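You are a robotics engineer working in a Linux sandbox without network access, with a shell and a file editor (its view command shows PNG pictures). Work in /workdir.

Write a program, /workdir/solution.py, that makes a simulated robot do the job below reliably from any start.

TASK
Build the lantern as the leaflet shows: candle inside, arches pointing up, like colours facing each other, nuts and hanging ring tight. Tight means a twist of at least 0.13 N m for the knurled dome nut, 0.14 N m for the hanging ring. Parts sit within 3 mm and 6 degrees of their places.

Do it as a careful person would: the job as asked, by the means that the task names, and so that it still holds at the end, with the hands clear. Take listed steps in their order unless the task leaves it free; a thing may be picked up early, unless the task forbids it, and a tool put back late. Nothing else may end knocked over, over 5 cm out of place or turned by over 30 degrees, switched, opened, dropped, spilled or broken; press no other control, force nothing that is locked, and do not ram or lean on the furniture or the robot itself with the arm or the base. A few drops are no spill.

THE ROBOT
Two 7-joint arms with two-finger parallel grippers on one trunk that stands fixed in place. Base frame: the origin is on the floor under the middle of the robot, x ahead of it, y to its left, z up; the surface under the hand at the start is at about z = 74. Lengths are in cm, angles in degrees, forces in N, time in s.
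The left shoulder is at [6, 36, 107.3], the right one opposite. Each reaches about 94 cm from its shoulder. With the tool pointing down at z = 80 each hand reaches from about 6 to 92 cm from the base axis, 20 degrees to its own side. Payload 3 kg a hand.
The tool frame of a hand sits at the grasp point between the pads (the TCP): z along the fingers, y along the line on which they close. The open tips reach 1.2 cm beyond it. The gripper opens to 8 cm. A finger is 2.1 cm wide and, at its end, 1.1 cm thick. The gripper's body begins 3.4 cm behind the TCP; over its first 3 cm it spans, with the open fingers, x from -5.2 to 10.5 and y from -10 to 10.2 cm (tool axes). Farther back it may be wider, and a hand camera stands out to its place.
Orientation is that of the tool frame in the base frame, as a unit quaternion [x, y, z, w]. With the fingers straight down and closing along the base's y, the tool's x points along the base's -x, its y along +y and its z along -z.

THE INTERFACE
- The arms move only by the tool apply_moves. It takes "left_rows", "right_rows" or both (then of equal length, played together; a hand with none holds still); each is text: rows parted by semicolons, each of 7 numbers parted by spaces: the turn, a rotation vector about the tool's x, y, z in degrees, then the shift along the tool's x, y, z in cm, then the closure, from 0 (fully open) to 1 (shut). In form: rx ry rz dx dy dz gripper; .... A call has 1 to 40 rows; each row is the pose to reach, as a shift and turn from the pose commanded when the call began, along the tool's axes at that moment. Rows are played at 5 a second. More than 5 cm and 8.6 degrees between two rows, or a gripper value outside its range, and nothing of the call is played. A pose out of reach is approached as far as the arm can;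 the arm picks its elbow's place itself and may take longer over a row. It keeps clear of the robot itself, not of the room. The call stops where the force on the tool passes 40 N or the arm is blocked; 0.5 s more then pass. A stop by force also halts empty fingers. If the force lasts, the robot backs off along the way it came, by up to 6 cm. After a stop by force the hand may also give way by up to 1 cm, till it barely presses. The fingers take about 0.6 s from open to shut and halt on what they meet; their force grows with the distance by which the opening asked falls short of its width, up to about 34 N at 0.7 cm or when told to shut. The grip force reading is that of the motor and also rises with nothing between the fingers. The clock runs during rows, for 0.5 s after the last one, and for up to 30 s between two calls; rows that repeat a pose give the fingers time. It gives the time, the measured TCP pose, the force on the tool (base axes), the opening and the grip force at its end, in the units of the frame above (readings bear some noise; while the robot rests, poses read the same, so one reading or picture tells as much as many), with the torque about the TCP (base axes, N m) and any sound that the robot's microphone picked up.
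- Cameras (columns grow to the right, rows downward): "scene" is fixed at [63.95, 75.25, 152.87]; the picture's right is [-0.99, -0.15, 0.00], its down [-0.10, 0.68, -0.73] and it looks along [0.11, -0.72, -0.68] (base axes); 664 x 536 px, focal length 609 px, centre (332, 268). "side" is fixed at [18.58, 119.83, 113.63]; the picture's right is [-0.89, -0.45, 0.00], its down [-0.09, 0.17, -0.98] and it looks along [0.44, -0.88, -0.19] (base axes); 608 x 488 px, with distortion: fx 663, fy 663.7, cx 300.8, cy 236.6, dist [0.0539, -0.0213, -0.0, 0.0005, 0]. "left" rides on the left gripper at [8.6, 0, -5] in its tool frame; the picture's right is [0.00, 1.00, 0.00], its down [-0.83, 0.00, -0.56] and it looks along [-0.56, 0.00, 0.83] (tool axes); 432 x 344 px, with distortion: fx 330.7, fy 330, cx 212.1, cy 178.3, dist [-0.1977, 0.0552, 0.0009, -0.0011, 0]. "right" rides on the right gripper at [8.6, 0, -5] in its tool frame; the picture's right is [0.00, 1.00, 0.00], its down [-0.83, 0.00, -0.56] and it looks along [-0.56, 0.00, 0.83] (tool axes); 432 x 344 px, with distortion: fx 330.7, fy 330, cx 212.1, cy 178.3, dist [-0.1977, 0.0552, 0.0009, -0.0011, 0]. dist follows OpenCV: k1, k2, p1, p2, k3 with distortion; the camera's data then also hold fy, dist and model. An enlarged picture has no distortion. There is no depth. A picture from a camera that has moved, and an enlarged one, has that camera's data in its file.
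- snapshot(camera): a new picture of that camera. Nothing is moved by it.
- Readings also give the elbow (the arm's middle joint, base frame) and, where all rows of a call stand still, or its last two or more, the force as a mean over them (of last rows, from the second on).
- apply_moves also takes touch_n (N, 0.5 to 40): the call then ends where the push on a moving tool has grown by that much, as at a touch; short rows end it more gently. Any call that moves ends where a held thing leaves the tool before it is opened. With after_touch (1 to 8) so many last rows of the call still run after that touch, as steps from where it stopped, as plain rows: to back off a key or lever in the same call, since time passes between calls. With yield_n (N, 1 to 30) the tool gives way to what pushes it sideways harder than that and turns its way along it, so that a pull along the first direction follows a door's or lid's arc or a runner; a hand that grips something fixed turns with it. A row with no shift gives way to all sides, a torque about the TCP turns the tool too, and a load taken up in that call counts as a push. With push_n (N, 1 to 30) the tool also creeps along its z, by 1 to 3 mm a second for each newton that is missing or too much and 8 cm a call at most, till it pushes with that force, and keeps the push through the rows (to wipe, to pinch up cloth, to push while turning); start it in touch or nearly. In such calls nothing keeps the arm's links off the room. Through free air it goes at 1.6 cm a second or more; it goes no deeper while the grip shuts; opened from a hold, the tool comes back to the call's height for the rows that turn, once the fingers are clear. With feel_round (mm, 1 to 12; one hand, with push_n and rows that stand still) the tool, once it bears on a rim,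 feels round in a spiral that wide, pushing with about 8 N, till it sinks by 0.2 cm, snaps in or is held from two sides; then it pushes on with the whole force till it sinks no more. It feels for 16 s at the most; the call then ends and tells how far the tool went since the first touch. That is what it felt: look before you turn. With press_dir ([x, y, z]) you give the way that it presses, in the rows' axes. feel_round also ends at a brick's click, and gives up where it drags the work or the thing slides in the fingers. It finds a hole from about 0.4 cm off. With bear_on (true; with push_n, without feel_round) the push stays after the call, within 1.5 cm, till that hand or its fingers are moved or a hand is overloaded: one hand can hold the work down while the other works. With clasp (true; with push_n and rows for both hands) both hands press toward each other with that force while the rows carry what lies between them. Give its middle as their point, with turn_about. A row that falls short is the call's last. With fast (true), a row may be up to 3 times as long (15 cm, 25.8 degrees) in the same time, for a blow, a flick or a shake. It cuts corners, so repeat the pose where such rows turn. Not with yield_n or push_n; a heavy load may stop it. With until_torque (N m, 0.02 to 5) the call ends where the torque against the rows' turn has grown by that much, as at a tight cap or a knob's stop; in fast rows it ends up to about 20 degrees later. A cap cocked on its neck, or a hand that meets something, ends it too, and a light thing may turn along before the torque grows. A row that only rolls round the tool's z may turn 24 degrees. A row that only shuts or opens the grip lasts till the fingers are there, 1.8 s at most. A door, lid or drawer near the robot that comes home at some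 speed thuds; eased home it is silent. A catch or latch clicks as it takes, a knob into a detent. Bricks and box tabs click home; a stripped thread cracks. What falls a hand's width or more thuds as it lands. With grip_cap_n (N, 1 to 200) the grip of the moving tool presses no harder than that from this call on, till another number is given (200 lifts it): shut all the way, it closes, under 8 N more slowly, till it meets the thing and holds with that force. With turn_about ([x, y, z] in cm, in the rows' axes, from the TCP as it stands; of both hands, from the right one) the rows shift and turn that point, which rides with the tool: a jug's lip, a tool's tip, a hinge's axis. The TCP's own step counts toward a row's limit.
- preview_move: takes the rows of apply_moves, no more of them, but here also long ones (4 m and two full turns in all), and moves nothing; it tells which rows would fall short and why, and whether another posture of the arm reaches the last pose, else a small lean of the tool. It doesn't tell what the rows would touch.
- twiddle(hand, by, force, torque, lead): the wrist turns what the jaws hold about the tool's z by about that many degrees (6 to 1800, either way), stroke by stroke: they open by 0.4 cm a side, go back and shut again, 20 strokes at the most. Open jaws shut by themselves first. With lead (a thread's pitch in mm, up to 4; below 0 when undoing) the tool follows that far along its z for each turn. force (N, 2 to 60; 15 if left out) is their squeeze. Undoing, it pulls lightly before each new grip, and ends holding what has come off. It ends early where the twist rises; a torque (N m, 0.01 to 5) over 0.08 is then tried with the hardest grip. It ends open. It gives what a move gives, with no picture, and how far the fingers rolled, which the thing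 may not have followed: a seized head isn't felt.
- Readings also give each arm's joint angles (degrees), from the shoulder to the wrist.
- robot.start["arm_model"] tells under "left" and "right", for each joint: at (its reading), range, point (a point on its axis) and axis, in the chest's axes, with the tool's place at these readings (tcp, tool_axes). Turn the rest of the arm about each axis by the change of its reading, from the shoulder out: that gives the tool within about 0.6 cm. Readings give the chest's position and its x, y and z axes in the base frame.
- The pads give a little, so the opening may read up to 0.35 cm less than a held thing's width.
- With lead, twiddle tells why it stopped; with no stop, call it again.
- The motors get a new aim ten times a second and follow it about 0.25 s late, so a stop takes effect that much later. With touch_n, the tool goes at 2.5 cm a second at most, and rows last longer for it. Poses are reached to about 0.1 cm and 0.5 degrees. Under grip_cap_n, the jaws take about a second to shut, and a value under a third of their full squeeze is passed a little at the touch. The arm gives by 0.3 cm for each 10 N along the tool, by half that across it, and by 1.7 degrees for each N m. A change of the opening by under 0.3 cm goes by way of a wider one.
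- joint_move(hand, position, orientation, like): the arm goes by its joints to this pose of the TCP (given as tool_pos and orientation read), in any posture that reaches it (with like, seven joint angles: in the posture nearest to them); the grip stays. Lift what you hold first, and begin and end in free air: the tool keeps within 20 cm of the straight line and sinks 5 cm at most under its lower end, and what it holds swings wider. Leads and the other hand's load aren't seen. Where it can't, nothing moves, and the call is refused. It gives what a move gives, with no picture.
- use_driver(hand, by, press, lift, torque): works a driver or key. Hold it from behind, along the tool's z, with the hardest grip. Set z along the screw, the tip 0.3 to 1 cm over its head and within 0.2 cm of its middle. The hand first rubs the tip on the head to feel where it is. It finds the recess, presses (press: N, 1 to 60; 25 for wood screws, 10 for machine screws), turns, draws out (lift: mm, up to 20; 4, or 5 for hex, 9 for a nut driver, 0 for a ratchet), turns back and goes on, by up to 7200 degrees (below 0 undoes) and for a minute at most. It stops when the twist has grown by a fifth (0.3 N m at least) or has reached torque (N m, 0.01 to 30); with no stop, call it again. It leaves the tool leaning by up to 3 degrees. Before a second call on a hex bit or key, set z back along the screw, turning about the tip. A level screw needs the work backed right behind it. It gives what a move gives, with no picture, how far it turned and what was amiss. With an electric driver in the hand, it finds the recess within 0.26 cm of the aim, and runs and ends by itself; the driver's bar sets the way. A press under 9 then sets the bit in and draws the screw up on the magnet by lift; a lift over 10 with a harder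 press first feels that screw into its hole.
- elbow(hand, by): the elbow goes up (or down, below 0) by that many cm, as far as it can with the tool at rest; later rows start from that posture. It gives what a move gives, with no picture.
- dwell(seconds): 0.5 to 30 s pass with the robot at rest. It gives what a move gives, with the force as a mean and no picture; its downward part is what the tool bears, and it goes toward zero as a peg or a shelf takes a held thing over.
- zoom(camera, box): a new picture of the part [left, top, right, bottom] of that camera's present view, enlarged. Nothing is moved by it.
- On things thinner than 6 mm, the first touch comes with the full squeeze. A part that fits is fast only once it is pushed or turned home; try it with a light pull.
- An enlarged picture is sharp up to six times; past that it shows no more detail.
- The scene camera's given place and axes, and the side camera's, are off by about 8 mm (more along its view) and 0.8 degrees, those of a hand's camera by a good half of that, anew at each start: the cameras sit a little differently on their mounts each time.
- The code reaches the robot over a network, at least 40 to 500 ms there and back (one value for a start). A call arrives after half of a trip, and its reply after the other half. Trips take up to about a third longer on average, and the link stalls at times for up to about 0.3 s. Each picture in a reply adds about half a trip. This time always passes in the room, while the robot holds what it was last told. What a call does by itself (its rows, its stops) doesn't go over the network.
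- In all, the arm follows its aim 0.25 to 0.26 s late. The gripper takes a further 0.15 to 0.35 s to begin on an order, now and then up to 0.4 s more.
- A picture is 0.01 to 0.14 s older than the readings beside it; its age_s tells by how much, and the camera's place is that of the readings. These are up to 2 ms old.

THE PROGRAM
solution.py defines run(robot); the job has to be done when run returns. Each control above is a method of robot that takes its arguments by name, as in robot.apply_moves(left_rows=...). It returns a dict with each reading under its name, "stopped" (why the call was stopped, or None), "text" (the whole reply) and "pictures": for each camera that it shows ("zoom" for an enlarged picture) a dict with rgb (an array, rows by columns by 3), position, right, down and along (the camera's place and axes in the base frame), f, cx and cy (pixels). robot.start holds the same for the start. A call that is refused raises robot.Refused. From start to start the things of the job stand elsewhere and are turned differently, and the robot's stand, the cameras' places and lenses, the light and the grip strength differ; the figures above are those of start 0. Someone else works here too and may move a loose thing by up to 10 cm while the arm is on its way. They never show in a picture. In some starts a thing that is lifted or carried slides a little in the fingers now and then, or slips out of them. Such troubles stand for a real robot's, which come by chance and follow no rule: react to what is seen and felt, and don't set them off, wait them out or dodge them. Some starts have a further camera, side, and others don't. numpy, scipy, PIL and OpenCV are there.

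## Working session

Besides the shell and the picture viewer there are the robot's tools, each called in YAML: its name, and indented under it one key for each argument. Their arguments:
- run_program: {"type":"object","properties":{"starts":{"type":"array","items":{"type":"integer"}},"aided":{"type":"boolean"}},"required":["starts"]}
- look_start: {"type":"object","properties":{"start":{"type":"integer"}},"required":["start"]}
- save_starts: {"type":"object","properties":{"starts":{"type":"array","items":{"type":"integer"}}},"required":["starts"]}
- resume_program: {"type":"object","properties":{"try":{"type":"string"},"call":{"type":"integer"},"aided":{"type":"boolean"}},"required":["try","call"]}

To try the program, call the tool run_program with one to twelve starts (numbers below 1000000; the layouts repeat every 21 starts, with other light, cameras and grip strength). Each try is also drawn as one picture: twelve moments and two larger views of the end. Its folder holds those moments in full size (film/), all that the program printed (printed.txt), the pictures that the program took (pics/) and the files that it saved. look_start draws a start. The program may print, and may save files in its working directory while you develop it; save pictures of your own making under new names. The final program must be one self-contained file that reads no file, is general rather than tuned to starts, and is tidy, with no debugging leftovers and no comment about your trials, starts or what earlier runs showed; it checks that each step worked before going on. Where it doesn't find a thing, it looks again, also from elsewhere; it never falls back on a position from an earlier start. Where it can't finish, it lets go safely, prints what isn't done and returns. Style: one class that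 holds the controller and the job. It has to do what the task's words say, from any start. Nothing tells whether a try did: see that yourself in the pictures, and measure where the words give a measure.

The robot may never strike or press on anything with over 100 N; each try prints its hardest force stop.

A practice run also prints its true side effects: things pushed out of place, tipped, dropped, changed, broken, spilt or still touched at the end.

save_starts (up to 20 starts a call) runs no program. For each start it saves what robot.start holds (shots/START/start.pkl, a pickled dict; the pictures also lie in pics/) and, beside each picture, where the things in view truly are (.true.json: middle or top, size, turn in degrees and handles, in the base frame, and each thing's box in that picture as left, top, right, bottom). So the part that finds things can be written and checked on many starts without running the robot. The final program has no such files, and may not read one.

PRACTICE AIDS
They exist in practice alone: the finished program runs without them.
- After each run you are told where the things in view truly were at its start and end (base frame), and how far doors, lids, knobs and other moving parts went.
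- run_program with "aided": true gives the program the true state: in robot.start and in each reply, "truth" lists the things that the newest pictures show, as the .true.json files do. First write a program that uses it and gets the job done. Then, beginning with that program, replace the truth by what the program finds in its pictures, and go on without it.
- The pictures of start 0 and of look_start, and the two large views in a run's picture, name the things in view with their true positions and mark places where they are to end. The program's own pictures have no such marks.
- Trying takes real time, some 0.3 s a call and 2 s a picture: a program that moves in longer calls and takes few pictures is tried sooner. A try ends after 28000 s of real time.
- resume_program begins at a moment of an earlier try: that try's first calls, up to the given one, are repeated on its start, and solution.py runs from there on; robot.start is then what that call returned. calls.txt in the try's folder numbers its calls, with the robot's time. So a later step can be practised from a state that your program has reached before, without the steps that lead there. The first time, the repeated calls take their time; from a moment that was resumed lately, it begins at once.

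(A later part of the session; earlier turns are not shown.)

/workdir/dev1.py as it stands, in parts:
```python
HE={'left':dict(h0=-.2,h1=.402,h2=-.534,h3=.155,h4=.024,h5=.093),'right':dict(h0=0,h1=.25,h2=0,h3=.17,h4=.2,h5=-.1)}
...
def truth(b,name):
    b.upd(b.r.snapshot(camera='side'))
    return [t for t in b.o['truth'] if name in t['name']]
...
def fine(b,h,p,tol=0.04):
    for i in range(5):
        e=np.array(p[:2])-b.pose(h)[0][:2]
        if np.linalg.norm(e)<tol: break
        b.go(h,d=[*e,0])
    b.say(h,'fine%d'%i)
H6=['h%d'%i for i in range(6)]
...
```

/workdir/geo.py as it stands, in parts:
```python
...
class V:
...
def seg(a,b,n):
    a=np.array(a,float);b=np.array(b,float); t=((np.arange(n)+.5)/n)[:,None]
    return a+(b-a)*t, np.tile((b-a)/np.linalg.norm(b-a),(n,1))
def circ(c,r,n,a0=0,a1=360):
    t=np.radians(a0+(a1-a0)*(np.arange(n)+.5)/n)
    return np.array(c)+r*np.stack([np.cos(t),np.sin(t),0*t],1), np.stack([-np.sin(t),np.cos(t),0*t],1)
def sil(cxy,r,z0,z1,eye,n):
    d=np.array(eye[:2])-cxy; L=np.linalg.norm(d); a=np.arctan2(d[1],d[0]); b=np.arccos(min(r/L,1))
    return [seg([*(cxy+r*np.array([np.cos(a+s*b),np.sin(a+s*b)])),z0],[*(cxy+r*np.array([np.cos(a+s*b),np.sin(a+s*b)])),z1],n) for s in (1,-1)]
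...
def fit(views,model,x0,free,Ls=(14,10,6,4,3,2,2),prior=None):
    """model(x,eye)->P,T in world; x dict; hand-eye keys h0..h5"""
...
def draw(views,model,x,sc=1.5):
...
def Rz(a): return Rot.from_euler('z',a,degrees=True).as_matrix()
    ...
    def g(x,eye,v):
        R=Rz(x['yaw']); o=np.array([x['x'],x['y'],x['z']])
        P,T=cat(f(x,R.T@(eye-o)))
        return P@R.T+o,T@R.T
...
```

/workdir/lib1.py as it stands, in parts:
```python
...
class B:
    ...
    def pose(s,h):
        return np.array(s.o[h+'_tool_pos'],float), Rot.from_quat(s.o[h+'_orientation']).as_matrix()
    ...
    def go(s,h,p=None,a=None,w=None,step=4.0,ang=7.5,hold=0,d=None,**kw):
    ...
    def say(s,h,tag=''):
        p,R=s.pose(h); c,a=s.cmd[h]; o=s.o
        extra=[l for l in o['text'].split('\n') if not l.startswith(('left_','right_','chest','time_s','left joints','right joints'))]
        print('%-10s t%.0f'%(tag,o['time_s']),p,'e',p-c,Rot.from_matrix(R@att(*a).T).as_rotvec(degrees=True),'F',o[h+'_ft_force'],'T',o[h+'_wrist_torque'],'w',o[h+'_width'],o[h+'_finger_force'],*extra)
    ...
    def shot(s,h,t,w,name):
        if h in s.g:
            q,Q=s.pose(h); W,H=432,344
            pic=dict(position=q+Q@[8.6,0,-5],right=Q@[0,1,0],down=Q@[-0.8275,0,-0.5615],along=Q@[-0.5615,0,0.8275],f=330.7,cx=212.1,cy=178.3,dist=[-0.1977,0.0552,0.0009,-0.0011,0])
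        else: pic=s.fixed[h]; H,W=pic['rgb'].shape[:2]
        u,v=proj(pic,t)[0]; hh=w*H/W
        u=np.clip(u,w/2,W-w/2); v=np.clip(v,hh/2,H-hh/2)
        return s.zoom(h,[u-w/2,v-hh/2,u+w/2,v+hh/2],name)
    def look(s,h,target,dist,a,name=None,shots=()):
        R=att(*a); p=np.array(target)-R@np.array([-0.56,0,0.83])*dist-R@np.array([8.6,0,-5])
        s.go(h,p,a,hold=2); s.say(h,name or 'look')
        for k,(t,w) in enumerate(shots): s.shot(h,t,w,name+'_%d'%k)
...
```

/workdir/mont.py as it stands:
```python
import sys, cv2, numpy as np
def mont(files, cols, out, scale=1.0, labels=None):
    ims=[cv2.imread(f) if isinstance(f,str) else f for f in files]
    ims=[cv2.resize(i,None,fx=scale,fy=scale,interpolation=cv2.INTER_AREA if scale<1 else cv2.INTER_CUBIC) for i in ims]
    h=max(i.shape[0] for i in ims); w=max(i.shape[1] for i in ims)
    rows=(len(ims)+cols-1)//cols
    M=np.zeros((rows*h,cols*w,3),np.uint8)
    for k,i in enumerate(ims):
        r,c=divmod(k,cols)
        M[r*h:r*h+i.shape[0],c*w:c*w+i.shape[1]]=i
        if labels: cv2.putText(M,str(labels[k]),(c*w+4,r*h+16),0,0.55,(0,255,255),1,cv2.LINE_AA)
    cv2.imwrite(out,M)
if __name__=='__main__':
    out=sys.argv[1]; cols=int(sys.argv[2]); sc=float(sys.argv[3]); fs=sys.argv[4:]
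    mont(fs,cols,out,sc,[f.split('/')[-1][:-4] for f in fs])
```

```bash
cd /workdir; cut -c1-200 runs/013_start0/printed.txt | head -60; python3 mont.py v/a.png 3 1 runs/013_start0/P0.png runs/013_start0/Pa0.png runs/013_start0/Pb0.png runs/013_start0/Pb3.png runs/013_start0/C2_0.png runs/013_start0/P_f_0.png
```

```text
C0         t107 [63.13  7.7  97.42] e [-0.03 -0.03  0.18] [-0.14  0.21 -0.  ] F [-0.1, 0.0, -0.2] T [0.0, 0.03, 0.01] w 8.02 0.1
C1         t112 [60.54 -2.13 97.23] e [-0.03 -0.19 -0.01] [-0.06  0.22  0.02] F [0.4, 0.1, 0.2] T [-0.02, 0.0, 0.02] w 8.02 0.1
C2         t114 [66.    0.28 92.66] e [-0.02 -0.14 -0.04] [-0.07  0.02 -0.02] F [0.5, 0.2, 0.9] T [-0.02, 0.0, 0.01] w 8.02 0.1
C3         t118 [70.18 -4.54 97.24] e [-0.06 -0.01  0.  ] [-0.06 -0.1   0.1 ] F [0.5, -0.1, -0.2] T [0.01, 0.01, 0.0] w 8.02 0.1
C4         t122 [73.25  3.97 97.32] e [-0.1  -0.05  0.08] [0.07 0.25 0.15] F [-0.5, -0.9, -0.7] T [0.01, 0.0, -0.02] w 8.02 0.0
C5         t125 [64.78  2.68 92.66] e [ 0.01 -0.04  0.07] [ 0.28 -0.18  0.15] F [0.2, -0.9, -0.7] T [0.0, -0.02, -0.02] w 8.02 0.0
median px 0.232 inl 0.9 1524
{'x': '66.697+-0.001', 'y': '1.718+-0.001', 'yaw': '20.459+-0.033', 'h0': '0.002+-0.007', 'h1': '0.227+-0.006', 'h2': '-0.187+-0.005', 'h3': '-0.053+-0.013', 'h4': '0.229+-0.015', 'h5': '0.042+-0.032'
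{'h0': np.float64(0.001694605135184035), 'h1': np.float64(0.22722223444653686), 'h2': np.float64(-0.1870581946390278), 'h3': np.float64(-0.05251647531957055), 'h4': np.float64(0.22901472536844958), 'h
[{'name': 'lantern base', 'centre': [66.7, 1.7, 80.6], 'size': [11.6, 11.6, 13.3], 'yaw': -69.0, 'tilt': 0, 'foot_top_z': [74.0, 87.3]}]
median px 0.294 inl 0.96 100
{'x': '78.579+-0.001', 'y': '-13.666+-0.001', 'yaw': '-1.817+-0.066'}
fine2      t143 [ 78.59 -13.67  85.1 ] e [-0.04 -0.11  0.1 ] [ 0.12  0.23 -0.13] F [-1.1, -0.3, 0.0] T [0.02, -0.03, -0.01] w 3.15 0.0
grip       t145 [ 78.59 -13.66  85.08] e [-0.04 -0.1   0.08] [ 0.12  0.23 -0.13] F [-0.3, 0.2, -0.6] T [0.04, -0.01, 0.02] w 1.78 33.6
lift       t148 [ 78.55 -13.51 100.52] e [-0.08  0.05  0.02] [ 0.12  0.23 -0.13] F [-0.1, 1.4, -0.3] T [-0.02, 0.02, 0.0] w 1.78 34.0
fine4      t156 [72.05 -0.7  97.6 ] e [-0.05 -0.03  0.1 ] [ 0.13 -0.09 -0.06] F [0.6, -0.1, -0.3] T [-0.02, -0.02, 0.03] w 1.78 33.8
median px 0.206 inl 0.92 296
{'x': '72.157+-0.003', 'y': '-0.667+-0.002', 'z': '87.828+-0.007', 'yaw': '20.519+-0.087', 'rx': '-0.166+-0.013', 'ry': '0.067+-0.045'}
expected [72.05 -0.7  87.92] rod [72.1  -0.75  0.  ]
in         t161 [72.09 -0.66 95.53] e [-0.01  0.01  0.03] [ 0.13 -0.09 -0.06] F [0.0, -0.6, -0.5] T [-0.01, 0.01, -0.01] w 1.78 34.4
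down       t165 [72.03 -0.83 87.55] e [-0.07 -0.08  0.05] [ 0.13 -0.09 -0.06] F [1.2, 0.1, -0.5] T [0.03, 0.04, -0.04] w 1.78 34.1
seat       t169 [72.05 -0.79 85.27] e [0. 0. 0.] [-0.  0.  0.] F [-0.2, 0.5, 0.3] T [-0.02, 0.05, -0.01] w 1.78 34.4 stopped in row 14 (right hand): the force on the tool changed by as much as was ask
median px 0.282 inl 0.88 100
{'x': '78.445+-0.001', 'y': '-18.883+-0.001', 'yaw': '-1.801+-0.067'}
fine2      t183 [ 78.43 -18.86  85.06] e [ 0.08 -0.04  0.06] [-0.12 -0.11 -0.15] F [0.3, 0.0, -1.2] T [0.03, 0.02, -0.02] w 3.27 0.0
grip       t185 [ 78.42 -18.9   85.03] e [ 0.07 -0.08  0.03] [-0.12 -0.11 -0.15] F [0.3, -0.7, -0.1] T [0.0, 0.02, 0.01] w 1.77 33.8
lift       t189 [ 78.36 -18.61 100.51] e [0.01 0.21 0.01] [-0.12 -0.11 -0.03] F [0.4, -0.1, -0.7] T [-0.01, -0.01, 0.0] w 1.77 33.5
fine4      t198 [69.16  7.28 97.45] e [-0.01  0.04 -0.05] [ 0.02 -0.11  0.05] F [1.0, 0.0, -0.9] T [0.01, -0.02, 0.01] w 1.77 34.4
median px 0.18 inl 0.9 299
{'x': '69.242+-0.003', 'y': '7.343+-0.001', 'z': '87.761+-0.005', 'yaw': '20.546+-0.067', 'rx': '0.177+-0.010', 'ry': '0.325+-0.035'}
expected [69.16  7.28 87.82] rod [69.16  7.12  0.  ]
in         t202 [69.16  7.26 96.88] e [0. 0. 0.] [ 0.  0. -0.] F [-0.2, -0.7, 0.0] T [-0.02, -0.06, 0.0] w 1.77 34.5 stopped in row 5 (right hand): the force on the tool changed by as much as was aske
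feel       t211 [69.17  7.16 89.16] e [0. 0. 0.] [ 0. -0. -0.] F [-0.2, 0.4, -0.3] T [-0.02, -0.01, -0.03] w 1.77 34.0 the right tool went since the first touch: [0.0, -0.05, -7.68]
down       t212 [69.2   7.16 87.51] e [0.04 0.04 0.01] [ 0. -0. -0.] F [-0.7, 0.1, -1.2] T [0.0, -0.01, -0.01] w 1.77 34.0
seat       t216 [69.26  7.16 85.25] e [0. 0. 0.] [-0.  0.  0.] F [-0.9, -0.6, 0.6] T [-0.04, -0.14, -0.01] w 1.77 34.1 stopped in row 13 (right hand): the force on the tool changed by as much as was a
median px 0.341 inl 0.93 99
{'x': '78.308+-0.001', 'y': '-24.091+-0.001', 'yaw': '-1.837+-0.079'}
fine3      t230 [ 78.29 -24.11  85.11] e [-0.09 -0.02  0.11] [-0.11  0.23  0.  ] F [0.3, -1.1, 0.4] T [-0.01, -0.04, -0.04] w 3.28 0.0
grip       t232 [ 78.28 -24.1   85.1 ] e [-0.1  -0.01  0.1 ] [-0.11  0.23  0.  ] F [0.5, 0.3, 0.7] T [0.03, 0.0, 0.02] w 1.75 34.3
lift       t236 [ 78.28 -24.08 100.5 ] e [-0.1   0.01  0.  ] [-0.11  0.23  0.  ] F [0.5, -0.5, -0.7] T [-0.01, 0.01, -0.01] w 1.75 33.8
fine4      t245 [64.26 -3.85 97.49] e [-0.1  -0.03 -0.01] [ 0.11  0.02 -0.06] F [-0.1, 0.1, -1.3] T [0.01, 0.01, -0.02] w 1.75 33.9
median px 0.278 inl 0.81 285
{'x': '64.298+-0.005', 'y': '-3.778+-0.004', 'z': '87.655+-0.011', 'yaw': '20.444+-0.189', 'rx': '0.071+-0.017', 'ry': '1.029+-0.070'}
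expected [64.26 -3.85 87.79] rod [64.23 -3.68  0.  ]
in         t248 [64.29 -3.82 96.97] e [0. 0. 0.] [-0.  0.  0.] F [-0.5, -0.5, -0.6] T [0.01, 0.01, 0.02] w 1.75 34.1 stopped in row 5 (right hand): the force on the tool changed by as much as was aske
feel       t258 [64.22 -3.66 89.21] e [0. 0. 0.] [-0. -0. -0.] F [-0.4, -1.1, -1.1] T [-0.01, -0.03, 0.03] w 1.75 33.8 the right tool went since the first touch: [-0.09, 0.15, -7.75]
down       t260 [64.23 -3.68 87.59] e [-0.    0.    0.09] [-0. -0. -0.] F [0.4, 0.1, -0.5] T [0.0, 0.04, -0.02] w 1.75 34.0
seat       t263 [64.23 -3.65 85.27] e [0. 0. 0.] [-0. -0. -0.] F [-1.0, -0.2, 0.6] T [0.02, 0.03, -0.01] w 1.75 33.8 stopped in row 13 (right hand): the force on the tool changed by as much as was ask
median px 0.267 inl 0.95 100
{'x': '78.144+-0.001', 'y': '-29.281+-0.001', 'yaw': '-1.814+-0.060'}
fine4      t279 [ 78.09 -29.22  85.24] e [-0.09 -0.06  0.24] [-0.34  0.23 -0.13] F [0.1, 0.9, -0.2] T [0.04, 0.01, -0.02] w 3.28 0.0
grip       t281 [ 78.09 -29.22  85.25] e [-0.09 -0.06  0.25] [-0.34  0.23 -0.13] F [0.6, -0.4, 0.4] T [0.0, -0.03, 0.02] w 1.79 34.4
lift       t285 [ 78.14 -29.25 100.76] e [-0.04 -0.09  0.26] [-0.34  0.23 -0.13] F [-0.2, 0.2, -0.8] T [-0.03, 0.01, 0.01] w 1.79 34.5
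fine4      t293 [61.55  4.3  97.45] e [-0.04  0.04 -0.05] [-0.25  0.07  0.16] F [-0.1, -0.1, -0.5] T [-0.04, 0.01, 0.0] w 1.79 33.8
median px 0.289 inl 0.88 302
{'x': '61.663+-0.004', 'y': '4.344+-0.003', 'z': '87.549+-0.009', 'yaw': '20.800+-0.146', 'rx': '-0.202+-0.019', 'ry': '0.215+-0.057'}
expected [61.55  4.3  87.6 ] rod [61.29  4.19  0.  ]
in         t297 [61.57  4.31 97.09] e [0. 0. 0.] [ 0. -0. -0.] F [0.8, -0.7, 0.0] T [-0.03, -0.01, -0.02] w 1.79 33.8 stopped in row 4 (right hand): the force on the tool changed by as much as was ask
feel       t309 [61.16  4.26 89.41] e [0. 0. 0.] [ 0. -0.  0.] F [0.8, -0.1, -0.5] T [0.0, -0.09, -0.01] w 1.79 33.5 the right tool went since the first touch: [-0.38, -0.05, -7.7]
down       t310 [61.31  4.29 87.38] e [ 0.02  0.1  -0.12] [-0.04  0.23  0.  ] F [-0.4, 0.2, -1.4] T [0.0, 0.01, 0.0] w 1.79 34.3
```

View /workdir/v/a.png

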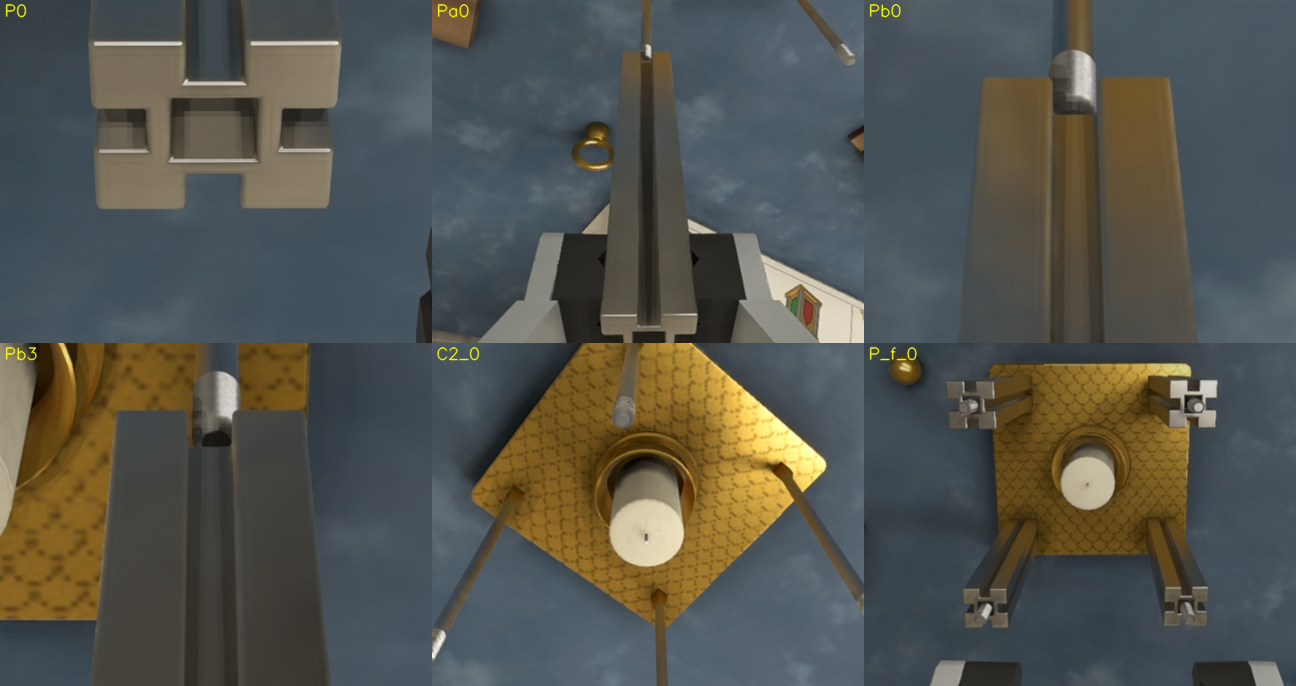

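```bash
cd /workdir && cat m2.py | head -40; cat > m4.py <<'E'
from geo import *; from mont import mont
exec(open('dev1.py').read())
vs=[V('runs/013_start0/C%d_0'%i) for i in range(6)]+[V('runs/012_start0/C%d_0'%i) for i in (2,3,4,5)]
@place
def bm(x,eye):
    L=[]
    for k in range(4):
        R=Rz(90*k); n=R@[1,0,0]
        if eye@n<5.8-x['m']:
            P,T=seg([x['w'],-4.8,x['t']],[x['w'],4.8,x['t']],40); L.append((P@R.T,T@R.T))
        elif eye@n>5.8+x['m']:
            P,T=seg([x['w2'],-4.8,x['t2']],[x['w2'],4.8,x['t2']],40); L.append((P@R.T,T@R.T))
        c=(R@[x['a'],x['a'],0])[:2]
        L+=sil(c,x['r'],3.5,12.0,eye,20)
        d=np.degrees(np.arctan2(*(c-eye[:2])[::-1]))
        L.append(circ([*c,x['tip']],x['rt'],5,d-35,d+35))
    return L
x0=dict(HE['right'],x=66.697,y=1.718,z=74,yaw=20.46,w=5.8,t=1.55,w2=5.8,t2=.9,a=4.2,r=.22,tip=13.3,rt=.2,m=0.5,h2=-.3)
x=fit(vs,bm,x0,['x','y','yaw','t','t2','w','w2','a','r','tip']+H6,Ls=(8,5,3,2,2))
mont(draw(vs[:6],bm,x,1),3,'v/a.png')
x=fit(vs,bm,dict(x,tip=13.3,a=4.2),['x','y','yaw','t','t2','w','w2','r']+H6,Ls=(3,2,2))
E
python3 m4.py
```

```text
from geo import *; from mont import mont
A='runs/003_start0/';D='runs/004_start0/';E='runs/005_start0/'
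H=['h%d'%i for i in range(6)]
pr={k:(0,1) for k in H}
@place
def base(x,eye):
    L=[];h=x['h'];t=x['t']
    for k in range(4):
        R=Rz(90*k); P,T=seg([h,-4.8,t],[h,4.8,t],30); L.append((P@R.T,T@R.T))
        c=(R@[x['a'],x['a'],0])[:2]
        L+=sil(c,x['rr'],3.5,12.9,eye,20)
    return L
vs=[V(D+'L%d_%d'%(i,k)) for i in range(4) for k in (0,1)]+[V(E+n) for n in ['L4_0','L5_0','S0_0','S0_1','S0_2']]
x=dict(x=70.467,y=2.152,z=74,yaw=-76.8,h=5.8,t=1.5,a=4.2,rr=0.22,h0=-.25,h1=.5,h2=-.5,h3=.25,h4=.2,h5=-.1)
x=fit(vs,base,x,['x','y','yaw','t','h','a','rr']+H,Ls=(12,8,5,3,2,2),prior=pr)
o=draw(vs[-3:],base,x,1)
he={k:x[k] for k in H}; bp={k:x[k] for k in ['x','y','z','yaw']}
import pickle; pickle.dump(x,open('x0.pkl','wb'))
def ray_z(v,uv,xy):
    c,R=v.cam(np.array([he[k] for k in H])); d=R@[(uv[0]-v.cx)/v.f,(uv[1]-v.cy)/v.f,1]
    s=((np.array(xy)-c[:2])@d[:2])/(d[:2]@d[:2]); p=c+s*d; return p[2]-74, np.linalg.norm(p[:2]-xy)
@place
def ringb(x,eye): return [circ([0,0,x['zr']],x['ro'],40),circ([0,0,x['zr']],x['ri'],40)]
y=fit(vs[:-1]+[V(A+'base_z100')],ringb,dict(he,**bp,zr=1.9,ro=2.15,ri=1.85),['zr','ro','ri'],Ls=(5,3,2,2))
o+=draw([vs[-2]],ringb,y,1)
@place
def cup(x,eye): return [circ([0,0,x['zr']],x['ro'],40)]+sil(np.zeros(2),x['rb'],0.2,1.2,eye,10)
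v2=[V(A+'cup_z80'),V(E+'S0_3')]
y=fit(v2,cup,dict(he,x=63.9,y=14.1,z=74,yaw=0,zr=2.1,ro=2.1,rb=1.8),['x','y','zr','ro','rb'],Ls=(20,12,8,5,3))
o+=draw(v2,cup,y,1)
@place
def can(x,eye): return [circ([0,0,x['zr']],x['ro'],40)]+sil(np.zeros(2),x['ro'],0.2,4,eye,20)
v2=[V(A+'candle_z80'),V(E+'S0_4')]
y=fit(v2,can,dict(he,x=81.4,y=9,z=74,yaw=0,zr=4.4,ro=1.35),['x','y','zr','ro'],Ls=(20,12,8,5,3))
o+=draw(v2,can,y,1)
@place
def ring(x,eye):
    t=np.radians(np.linspace(-50,230,30)); c=np.stack([np.cos(t),0*t,np.sin(t)],1); T=np.stack([-np.sin(t),0*t,np.cos(t)],1); P=c*x['R']+[0,0,x['zc']]
    n=np.cross(T,P-eye); n/=np.linalg.norm(n,axis=1)[:,None]
    d=np.degrees(np.arctan2(eye[1],eye[0]))Traceback (most recent call last):
  File "/workdir/m4.py", line 19, in <module>
    x=fit(vs,bm,x0,['x','y','yaw','t','t2','w','w2','a','r','tip']+H6,Ls=(8,5,3,2,2))
  File "/workdir/geo.py", line 55, in fit
    r=least_squares(res,[x[k] for k in free],loss='cauchy',f_scale=max(L/6,0.35))
    return func(*args, **kwargs)
    result = trf(vector_fun.fun, vector_fun.jac, x0, f0, J0, lb, ub, ftol, xtol,
                 gtol, max_nfev, x_scale, loss_function, tr_solver,
                 tr_options.copy(), verbose, callback=callback_wrapped)
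    return trf_no_bounds(
        fun, jac, x0, f0, J0, ftol, xtol, gtol, max_nfev, x_scale,
        loss_function, tr_solver, tr_options, verbose, callback=callback)
    f_new = fun(x_new)
    self._update_fun()
    ~~~~~~~~~~~~~~~~^^
    self.f = self.fun_wrapped(xp_copy(self.x))
             ~~~~~~~~~~~~~~~~^^^^^^^^^^^^^^^^^
    return np.atleast_1d(self.fun(x))
                         ~~~~~~~~^^^
    return self.f(x, *self.args, **self.kwargs)
           ~~~~~~^^^^^^^^^^^^^^^^^^^^^^^^^^^^^^
  File "/workdir/geo.py", line 52, in res
    P,T=model(y,eye,v); o.append(((v.proj(P,he(y,v))-q)*n).sum(1)[ok])
                                   ~~~~~~~~~~~~~~~~~^~
ValueError: operands could not be broadcast together with shapes (340,2) (300,2) 
```

View /workdir/v/a.png

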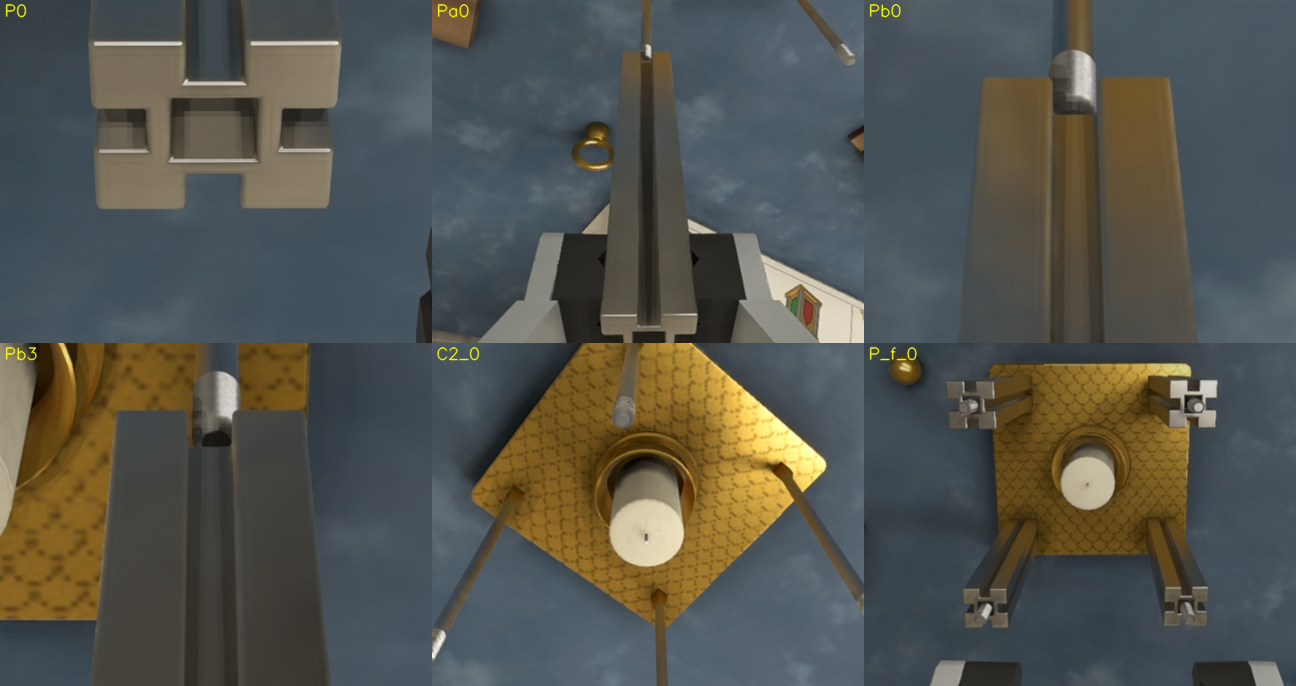

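```bash
cd /workdir && sed -i "s/if eye@n<5.8-x\['m'\]:/if round(eye@n)<6:/; s/elif eye@n>5.8+x\['m'\]:/else:/" m4.py && python3 - <<'E'
s=open('/workdir/m4.py').read()
s=s.replace("""        if round(eye@n)<6:
            P,T=seg([x['w'],-4.8,x['t']],[x['w'],4.8,x['t']],40); L.append((P@R.T,T@R.T))
        else:
            P,T=seg([x['w2'],-4.8,x['t2']],[x['w2'],4.8,x['t2']],40); L.append((P@R.T,T@R.T))
""","""        w,t=(x['w'],x['t']) if eye@n<5.8 else (x['w2'],x['t2'])
        P,T=seg([w,-4.8,t],[w,4.8,t],40); L.append((P@R.T,T@R.T))
""").replace("t2=.9","t2=1.2")
open('/workdir/m4.py','w').write(s)
E
python3 m4.py
```

```text
median px 0.219 inl 0.94 3127
{'x': '66.702+-0.001', 'y': '1.713+-0.001', 'yaw': '20.538+-0.024', 't': '1.402+-0.009', 't2': '1.510+-0.009', 'w': '5.759+-0.005', 'w2': '5.762+-0.005', 'a': '4.203+-0.003', 'r': '0.216+-0.001', 'tip': '13.043+-0.009', 'h0': '-0.017+-0.005', 'h1': '0.204+-0.006', 'h2': '-0.004+-0.021', 'h3': '0.067+-0.013', 'h4': '0.261+-0.010', 'h5': '-0.031+-0.023'}
median px 0.219 inl 0.95 3057
{'x': '66.702+-0.001', 'y': '1.713+-0.001', 'yaw': '20.534+-0.024', 't': '1.397+-0.008', 't2': '1.511+-0.009', 'w': '5.756+-0.002', 'w2': '5.758+-0.003', 'r': '0.216+-0.001', 'h0': '-0.016+-0.005', 'h1': '0.208+-0.006', 'h2': '0.019+-0.006', 'h3': '0.081+-0.013', 'h4': '0.260+-0.010', 'h5': '-0.024+-0.023'}
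```

View /workdir/v/a.png

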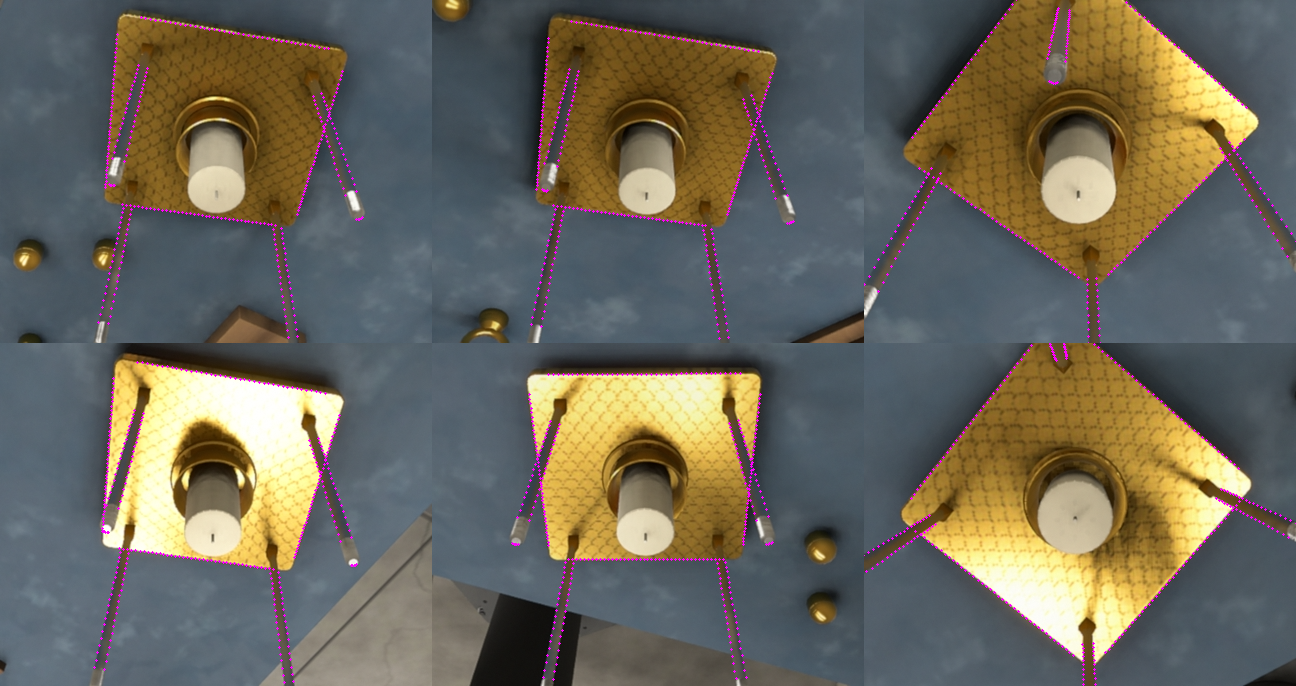

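```bash
cd /workdir && tail -8 runs/013_start0/calls.txt; cat >> dev1.py <<'E'
HE['right']=dict(h0=-.016,h1=.208,h2=0.0,h3=.08,h4=.26,h5=-.024)
ZO={'left':73.93,'right':73.8}
@place
def platem(x,eye):
    L=[]
    for k in range(4):
        R=Rz(90*k); P,T=seg([5.76,-4.8,1.6],[5.76,4.8,1.6],30); L.append((P@R.T,T@R.T))
    return L
@place
def pantop(x,eye):
    t=x['t']; L=[seg([-3.5,s*.15,t],[3.5,s*.15,t],40) for s in (1,-1)]
    return L+[seg([s*3.65,-.09,t],[s*3.65,.09,t],8) for s in (1,-1)]
def lantern(b,h,c,yb,tag,yaws):
    vs=[];ts=[]
    for i,yw in enumerate(yaws):
        b.look(h,[*c[:2],84],22,(yw,0,0),tag+str(i),[([*c[:2],82],290)]); vs.append(V(tag+'%d_0'%i))
    x=fit(vs,platem,dict(HE[h],x=c[0],y=c[1],z=ZO[h],yaw=yb),['x','y','yaw'],Ls=(8,5,3,2))
    c=np.array([x['x'],x['y'],0]); yb=x['yaw']; tops=[]
    for k in range(4):
        r=c+Rz(yb+90*k)@[4.2,4.2,0]
        y=fit(vs,ptop,dict(HE[h],x=r[0],y=r[1],z=ZO[h],yaw=yb,t=12.1),['x','y','yaw','t'],Ls=(6,4,3,2))
        tops.append(np.array([y['x'],y['y'],0])); print('pillar',k,Rz(-yb)@(tops[-1]-r),y['yaw']-yb)
    return c,yb,tops
E
cat > t2.py <<'E'
def run(robot):
    b=B(robot); b.fixed=pickle.load(open('/workdir/shots/0/start.pkl','rb'))['pictures']; b.maxn=170
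    b.go('right',[52,-40,104],0)
    h='left'; he=HE[h]
    c,yb,tops=lantern(b,h,[66.73,1.75],20.5,'L',(-70,-160,20))
    P=[(80.5,33.4),(82.4,37.8),(76.7,24.6),(78.6,29.0)]
    for i,k in enumerate((0,2,1,3)):
        p=P[i]
        b.go(h,[*p,101],-24,w=2.4); b.go(h,[*p,89],step=3,hold=1)
        b.shot(h,[*p,85.2],300,'P%d'%i)
        y=fit([V('P%d'%i)],pantop,dict(he,x=p[0],y=p[1],z=ZO[h],yaw=-24,t=11.2),['x','y','yaw'],Ls=(10,6,4,2))
        p=(y['x'],y['y']); py=y['yaw']
        b.go(h,[*p,84.6],py,step=1,touch_n=3); fine(b,h,p,.06)
        b.go(h,w=0,hold=3,grip_cap_n=200); b.say(h,'grip'); g=b.pose(h)[0]; off=Rz(-py)@[p[0]-g[0],p[1]-g[1],0]; off[1]=0
        b.go(h,d=[0,0,3],step=1); b.go(h,d=[0,0,12.5],step=3,hold=1); b.say(h,'lift')
        t=(tops[k]+tops[(k+1)%4])/2; d=tops[k]-tops[(k+1)%4]; print('gap',np.linalg.norm(d)-.99)
        yw=np.degrees(np.arctan2(d[1],d[0])); yw=(yw+24+90)%180-90-24
        t=t-Rz(yw)@off; zc=86.1+g[2]-74.8
        b.go(h,t+[0,0,99],yw,step=3); b.go(h,t+[0,0,zc+.4],step=1); fine(b,h,t,.03)
        q=b.pose(h)[0]
        b.shot(h,q-[0,0,3],300,'Pa%d'%i); b.shot(h,q+Rz(yw)@[-3.65,0,-9.8],80,'Pb%d'%i); b.shot('side',q-[0,0,9.8],90,'Pc%d'%i)
        b.go(h,d=[0,0,-1.6],step=.2,touch_n=2.5); b.say(h,'in')
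        if b.o['stopped']:
            b.go(h,hold=3,push_n=4,feel_round=3); b.say(h,'feel')
            if b.pose(h)[0][2]>zc-.5:
                b.go(h,d=[0,0,2]); return
        b.go(h,t+[0,0,86.5],step=.5,touch_n=4); b.say(h,'down')
        if b.o['stopped']: return
        b.go(h,t+[0,0,84.5],step=.2,touch_n=5); b.say(h,'seat')
        b.go(h,w=2.4,hold=3); b.go(h,d=[0,0,15],step=3)
    print(truth(b,'panel'))
    lantern(b,h,c,yb,'M',(-70,-160))
    b.go(h,[52,40,104],0)
E
cat lib1.py geo.py dev1.py t2.py > solution.py
```

```text
164 310.4 s apply_moves
165 313.8 s apply_moves
166 315.8 s apply_moves
167 317.6 s apply_moves
168 317.9 s snapshot
169 320.1 s apply_moves
170 320.4 s zoom
171 324.4 s apply_moves
```

resume_program:
  try: "013_start0"
  call: 171
  aided: true

```text
start 0: the program ran to its end; ended at 505 s after 96 calls; force stops 0; side effects: none; picture: runs/014_start0/film.png
truly, at the start (base frame, cm): lantern base middle [70.5, 2.1, 80.6], turned -77.0 degrees; grooved pillar middle [78.7, -13.7, 80.6], turned -92.0 degrees; grooved pillar middle [78.5, -18.9, 80.6], turned -92.0 degrees; grooved pillar middle [78.3, -24.1, 80.6], turned -92.0 degrees; grooved pillar middle [78.2, -29.3, 80.6], turned -92.0 degrees; red glazed panel middle [82.4, 37.8, 80.0], turned -24.0 degrees; green glazed panel middle [78.6, 29.0, 80.0], turned -24.0 degrees; red glazed panel middle [80.5, 33.4, 80.0], turned -24.0 degrees; green glazed panel middle [76.7, 24.6, 80.0], turned -24.0 degrees; candle cup middle [63.9, 14.1, 75.0], turned -67.0 degrees; candle middle [81.4, 9.0, 76.5], turned -107.0 degrees; lantern roof middle [64.1, -33.3, 76.5], turned -90.0 degrees; knurled dome nut middle [61.0, -12.8, 75.0], turned -84.0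 degrees; knurled dome nut middle [71.8, -24.6, 75.0], turned -87.0 degrees; knurled dome nut middle [65.4, -10.2, 75.0], turned -55.0 degrees; knurled dome nut middle [64.2, -21.6, 75.0], turned -118.0 degrees
truly, at the end (base frame, cm): lantern base middle [67.1, 1.7, 80.6], turned -69.0 degrees; grooved pillar middle [72.6, -0.7, 80.8], turned -69.0 degrees; grooved pillar middle [69.5, 7.2, 80.8], turned -70.0 degrees; grooved pillar middle [64.7, -3.7, 80.8], turned -70.0 degrees; grooved pillar middle [61.7, 4.2, 80.8], turned -69.0 degrees; red glazed panel middle [68.6, -2.1, 80.8], turned 21.0 degrees; green glazed panel middle [71.0, 3.3, 80.8], turned -69.0 degrees; red glazed panel middle [65.6, 5.8, 80.8], turned 21.0 degrees; green glazed panel middle [63.1, 0.3, 80.8], turned -69.0 degrees; candle cup middle [67.2, 1.7, 76.6], turned -48.0 degrees; candle middle [67.1, 1.7, 78.5], turned -157.0 degrees; lantern roof middle [64.1, -33.3, 76.5], turned -90.0 degrees; knurled dome nut middle [61.0, -12.8, 75.0], turned -84.0 degrees; knurled dome nut middle [71.8, -24.6, 75.0], turned -87.0 degrees; knurled dome nut middle [65.4, -10.2, 75.0], turned -55.0 degrees; knurled dome nut middle [64.2, -21.6, 75.0], turned -118.0 degrees
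 84.53] e [ 0.02  0.01 -0.07] [ 0.09 -0.14 -0.08] F [-0.8, -0.3, -0.9] T [0.02, 0.0, 0.0] w 0.26 33.6
lift       t471 [78.59 29.13 99.96] e [ 0.01  0.12 -0.14] [ 0.09 -0.14 -0.08] F [0.2, 0.4, -0.4] T [0.0, 0.01, -0.01] w 0.26 34.6
gap 7.466491535399491
fine1      t476 [71.09  3.28 96.2 ] e [-0.07  0.06 -0.03] [0.   0.   0.18] F [-0.3, -1.0, 0.4] T [0.01, 0.0, 0.0] w 0.26 34.0
in         t480 [71.15  3.25 94.61] e [-0.01  0.03 -0.02] [0.   0.   0.18] F [1.0, -0.9, -0.7] T [-0.03, 0.03, 0.04] w 0.26 33.7
down       t484 [71.06  3.26 86.48] e [-0.01 -0.03 -0.02] [0.   0.   0.18] F [-0.4, 0.6, -0.8] T [-0.01, -0.02, 0.0] w 0.26 34.3
seat       t486 [71.09  3.29 85.33] e [0. 0. 0.] [ 0.  0. -0.] F [0.0, -0.7, 0.9] T [-0.04, 0.0, 0.02] w 0.26 34.5 stopped in row 9 (left hand): the force on the tool changed by as much as was asked; the commanded pose now lies on the row's line, as far along as the tool got
[{'name': 'red glazed panel', 'centre': [68.6, -2.1, 80.8], 'size': [7.3, 0.3, 10.4], 'yaw': 21.0, 'tilt': 0, 'foot_top_z': [75.6, 86.0]}, {'name': 'green glazed panel', 'centre': [71.0, 3.3, 80.8], 'size': [7.3, 0.3, 10.4], 'yaw': -69.0, 'tilt': 0, 'foot_top_z': [75.6, 86.0]}, {'name': 'red glazed panel', 'centre': [65.6, 5.8, 80.8], 'size': [7.3, 0.3, 10.4], 'yaw': 21.0, 'tilt': 0, 'foot_top_z': [75.6, 86.0]}, {'name': 'green glazed panel', 'centre': [63.1, 0.3, 80.8], 'size': [7.3, 0.3, 10.4], 'yaw': -69.0, 'tilt': 0, 'foot_top_z': [75.6, 86.0]}]
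M0         t492 [65.83  5.28 97.3 ] e [ 0.05 -0.04  0.04] [ 0.09 -0.07 -0.21] F [0.6, 0.1, -0.3] T [-0.01, 0.03, -0.02] w 2.43 0.0
M1         t496 [70.51  3.12 97.24] e [-0.04  0.02 -0.02] [-0.36  0.05 -0.19] F [0.1, 0.5, -0.5] T [-0.03, -0.01, -0.01] w 2.43 0.1
median px 0.485 inl 0.72 157
{'x': '67.063+-0.012', 'y': '1.809+-0.011', 'yaw': '21.028+-0.187'}
median px 0.302 inl 0.89 198
{'x': '69.546+-0.003', 'y': '7.239+-0.004', 'yaw': '20.225+-0.234', 't': '12.154+-0.006'}
pillar 0 [ 0.07 -0.02  0.  ] -0.8026111848692814
median px 0.249 inl 0.91 198
{'x': '61.647+-0.004', 'y': '4.240+-0.004', 'yaw': '20.856+-0.233', 't': '12.186+-0.007'}
pillar 1 [0.02 0.01 0.  ] -0.17222117707287055
median px 0.22 inl 0.91 198
{'x': '64.682+-0.004', 'y': '-3.650+-0.005', 'yaw': '20.192+-0.248', 't': '12.151+-0.007'}
pillar 2 [ 0.02 -0.04  0.  ] -0.8361493700245717
median px 0.367 inl 0.83 198
{'x': '72.579+-0.004', 'y': '-0.659+-0.007', 'yaw': '21.159+-0.359', 't': '12.134+-0.010'}
pillar 3 [ 0.06 -0.08  0.  ] 0.1312806705071381
```

```bash
cd /workdir; cut -c1-190 runs/014_start0/printed.txt | grep -v median | head -70; cd runs/014_start0; python3 ../../mont.py ../../v/a.png 3 1 L0_0.png P0.png Pa0.png Pb0.png Pc0.png $(ls M0_0.png Pb1.png 2>/dev/null | head -1)
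```

```text
L0         t330 [65.25  5.29 97.18] e [-0.21  0.04 -0.08] [0.04 0.25 0.04] F [0.2, 0.6, 0.6] T [-0.04, -0.04, -0.04] w 3.98 0.1
L1         t334 [70.19  3.05 97.24] e [-0.04  0.03 -0.02] [0.23 0.04 0.15] F [0.5, -0.8, 0.5] T [0.01, -0.01, -0.03] w 3.98 0.1
L2         t341 [63.18  0.57 97.32] e [-0.05  0.09  0.06] [-0.09 -0.13  0.04] F [0.3, 0.5, -0.1] T [0.0, 0.01, 0.01] w 3.98 0.0
{'x': '67.055+-0.007', 'y': '1.825+-0.008', 'yaw': '20.973+-0.108'}
{'x': '69.560+-0.003', 'y': '7.250+-0.002', 'yaw': '20.353+-0.161', 't': '12.128+-0.004'}
pillar 0 [ 0.08 -0.03  0.  ] -0.6198304656880822
{'x': '61.649+-0.003', 'y': '4.217+-0.003', 'yaw': '20.771+-0.182', 't': '12.157+-0.004'}
pillar 1 [ 0.01 -0.03  0.  ] -0.20155621766355125
{'x': '64.664+-0.002', 'y': '-3.649+-0.002', 'yaw': '19.609+-0.138', 't': '12.148+-0.003'}
pillar 2 [ 0.01 -0.06  0.  ] -1.3642313470796132
{'x': '72.578+-0.003', 'y': '-0.650+-0.004', 'yaw': '21.192+-0.264', 't': '12.118+-0.005'}
pillar 3 [ 0.07 -0.09  0.  ] 0.21929199491611584
{'x': '80.496+-0.003', 'y': '33.412+-0.002', 'yaw': '-23.543+-0.045'}
fine0      t355 [80.49 33.47 84.61] e [-0.01  0.06  0.01] [-0.22  0.05 -0.11] F [0.1, -0.4, 0.8] T [-0.01, 0.0, 0.0] w 2.42 0.0
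grip       t357 [80.49 33.45 84.62] e [-0.01  0.04  0.02] [-0.22  0.05 -0.11] F [-0.2, 0.3, 0.2] T [-0.04, 0.01, 0.03] w 0.23 33.7
lift       t360 [ 80.47  33.51 100.15] e [-0.03  0.1   0.05] [-0.22  0.05 -0.11] F [-0.1, 0.1, -0.7] T [0.0, -0.01, 0.01] w 0.23 34.2
gap 7.481754548536236
fine4      t371 [65.54  5.71 96.28] e [-0.1   0.   -0.04] [ 0.13 -0.09 -0.24] F [-0.7, 0.0, -0.6] T [-0.01, -0.01, -0.02] w 0.23 33.9
in         t375 [65.66  5.71 94.75] e [0.02 0.   0.03] [ 0.15 -0.2  -0.24] F [0.7, 0.6, -0.1] T [-0.01, 0.0, 0.05] w 0.23 34.5
down       t379 [65.63  5.8  86.55] e [0.05 0.07 0.05] [-0.09 -0.13 -0.13] F [-0.9, -1.4, -0.5] T [-0.14, 0.0, 0.02] w 0.23 33.9
seat       t382 [65.62  5.73 85.42] e [0. 0. 0.] [ 0. -0. -0.] F [0.0, -0.4, -0.1] T [-0.04, -0.01, 0.02] w 0.23 33.6 stopped in row 9 (left hand): the force on the tool changed by as much a
{'x': '82.425+-0.002', 'y': '37.807+-0.001', 'yaw': '-23.570+-0.032'}
fine2      t396 [82.47 37.78 84.43] e [-0.21  0.04 -0.17] [-0.31  0.18  0.39] F [0.1, -0.6, -1.0] T [0.0, 0.02, -0.01] w 2.43 0.0
grip       t398 [82.47 37.78 84.45] e [-0.21  0.04 -0.15] [-0.31  0.18  0.39] F [-0.4, -0.4, -0.7] T [-0.01, -0.01, -0.03] w 0.24 34.1
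lift       t401 [82.62 37.97 99.86] e [-0.06  0.23 -0.24] [-0.31  0.18  0.39] F [0.0, -0.2, 0.2] T [0.02, -0.01, 0.0] w 0.24 33.7
gap 7.473754266940158
fine2      t408 [68.66 -2.13 96.17] e [0.02 0.1  0.02] [-0.02  0.11 -0.02] F [0.9, 0.3, -0.8] T [0.02, 0.02, -0.04] w 0.24 35.2
in         t412 [68.7  -2.12 94.46] e [ 0.06  0.11 -0.09] [-0.04  0.23 -0.02] F [-0.1, -0.2, -1.0] T [-0.01, 0.0, -0.03] w 0.24 34.3
down       t416 [68.7  -2.09 86.38] e [ 0.03  0.04 -0.12] [-0.02  0.11 -0.02] F [-0.7, 0.5, -1.0] T [0.01, -0.01, -0.02] w 0.24 33.9
seat       t419 [68.7  -2.13 85.25] e [0. 0. 0.] [ 0. -0.  0.] F [-0.9, 0.0, 0.2] T [0.03, -0.03, -0.02] w 0.24 33.4 stopped in row 9 (left hand): the force on the tool changed by as much as
{'x': '76.648+-0.003', 'y': '24.620+-0.002', 'yaw': '-23.633+-0.042'}
fine1      t431 [76.6  24.6  84.61] e [-0.19  0.06  0.01] [-0.02 -0.11  0.09] F [-0.2, -0.8, 0.0] T [0.0, -0.01, 0.01] w 2.42 0.0
grip       t433 [76.6  24.6  84.63] e [-0.19  0.06  0.03] [-0.05 -0.22 -0.02] F [0.5, 0.4, -0.4] T [-0.01, 0.01, -0.01] w 0.23 33.8
lift       t436 [ 76.62  24.55 100.06] e [-0.17  0.01 -0.04] [-0.02 -0.11  0.09] F [1.2, -0.1, -0.8] T [-0.01, 0.0, -0.01] w 0.23 34.1
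gap 7.433828727176181
fine3      t444 [63.16  0.34 96.23] e [-0.06  0.07 -0.1 ] [-0.06 -0.09  0.38] F [-0.4, 0.2, 0.7] T [-0.02, 0.01, 0.02] w 0.23 33.8
in         t447 [63.17  0.33 94.73] e [-0.05  0.06  0.  ] [-0.06 -0.09  0.38] F [-0.3, -0.3, -1.7] T [-0.02, -0.03, -0.01] w 0.23 34.0
down       t452 [63.09  0.34 86.57] e [-0.05  0.02  0.07] [-0.06 -0.09  0.38] F [-0.2, -0.7, -1.1] T [-0.01, -0.02, 0.0] w 0.23 34.4
seat       t454 [63.15  0.32 85.43] e [0. 0. 0.] [-0. -0.  0.] F [0.4, -0.4, -0.2] T [-0.03, 0.01, 0.01] w 0.23 34.2 stopped in row 8 (left hand): the force on the tool changed by as much as
{'x': '78.578+-0.002', 'y': '29.006+-0.001', 'yaw': '-23.574+-0.031'}
fine0      t465 [78.6  29.01 84.56] e [ 0.02  0.   -0.04] [ 0.09 -0.14 -0.08] F [0.4, -0.5, -0.6] T [-0.01, -0.02, -0.01] w 2.42 0.1
grip       t467 [78.6  29.02 84.53] e [ 0.02  0.01 -0.07] [ 0.09 -0.14 -0.08] F [-0.8, -0.3, -0.9] T [0.02, 0.0, 0.0] w 0.26 33.6
lift       t471 [78.59 29.13 99.96] e [ 0.01  0.12 -0.14] [ 0.09 -0.14 -0.08] F [0.2, 0.4, -0.4] T [0.0, 0.01, -0.01] w 0.26 34.6
gap 7.466491535399491
fine1      t476 [71.09  3.28 96.2 ] e [-0.07  0.06 -0.03] [0.   0.   0.18] F [-0.3, -1.0, 0.4] T [0.01, 0.0, 0.0] w 0.26 34.0
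in         t480 [71.15  3.25 94.61] e [-0.01  0.03 -0.02] [0.   0.   0.18] F [1.0, -0.9, -0.7] T [-0.03, 0.03, 0.04] w 0.26 33.7
down       t484 [71.06  3.26 86.48] e [-0.01 -0.03 -0.02] [0.   0.   0.18] F [-0.4, 0.6, -0.8] T [-0.01, -0.02, 0.0] w 0.26 34.3
seat       t486 [71.09  3.29 85.33] e [0. 0. 0.] [ 0.  0. -0.] F [0.0, -0.7, 0.9] T [-0.04, 0.0, 0.02] w 0.26 34.5 stopped in row 9 (left hand): the force on the tool changed by as much as w
[{'name': 'red glazed panel', 'centre': [68.6, -2.1, 80.8], 'size': [7.3, 0.3, 10.4], 'yaw': 21.0, 'tilt': 0, 'foot_top_z': [75.6, 86.0]}, {'name': 'green glazed panel', 'centre': [71.0, 3.3
M0         t492 [65.83  5.28 97.3 ] e [ 0.05 -0.04  0.04] [ 0.09 -0.07 -0.21] F [0.6, 0.1, -0.3] T [-0.01, 0.03, -0.02] w 2.43 0.0
M1         t496 [70.51  3.12 97.24] e [-0.04  0.02 -0.02] [-0.36  0.05 -0.19] F [0.1, 0.5, -0.5] T [-0.03, -0.01, -0.01] w 2.43 0.1
{'x': '67.063+-0.012', 'y': '1.809+-0.011', 'yaw': '21.028+-0.187'}
{'x': '69.546+-0.003', 'y': '7.239+-0.004', 'yaw': '20.225+-0.234', 't': '12.154+-0.006'}
pillar 0 [ 0.07 -0.02  0.  ] -0.8026111848692814
{'x': '61.647+-0.004', 'y': '4.240+-0.004', 'yaw': '20.856+-0.233', 't': '12.186+-0.007'}
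pillar 1 [0.02 0.01 0.  ] -0.17222117707287055
{'x': '64.682+-0.004', 'y': '-3.650+-0.005', 'yaw': '20.192+-0.248', 't': '12.151+-0.007'}
pillar 2 [ 0.02 -0.04  0.  ] -0.8361493700245717
{'x': '72.579+-0.004', 'y': '-0.659+-0.007', 'yaw': '21.159+-0.359', 't': '12.134+-0.010'}
pillar 3 [ 0.06 -0.08  0.  ] 0.1312806705071381
```

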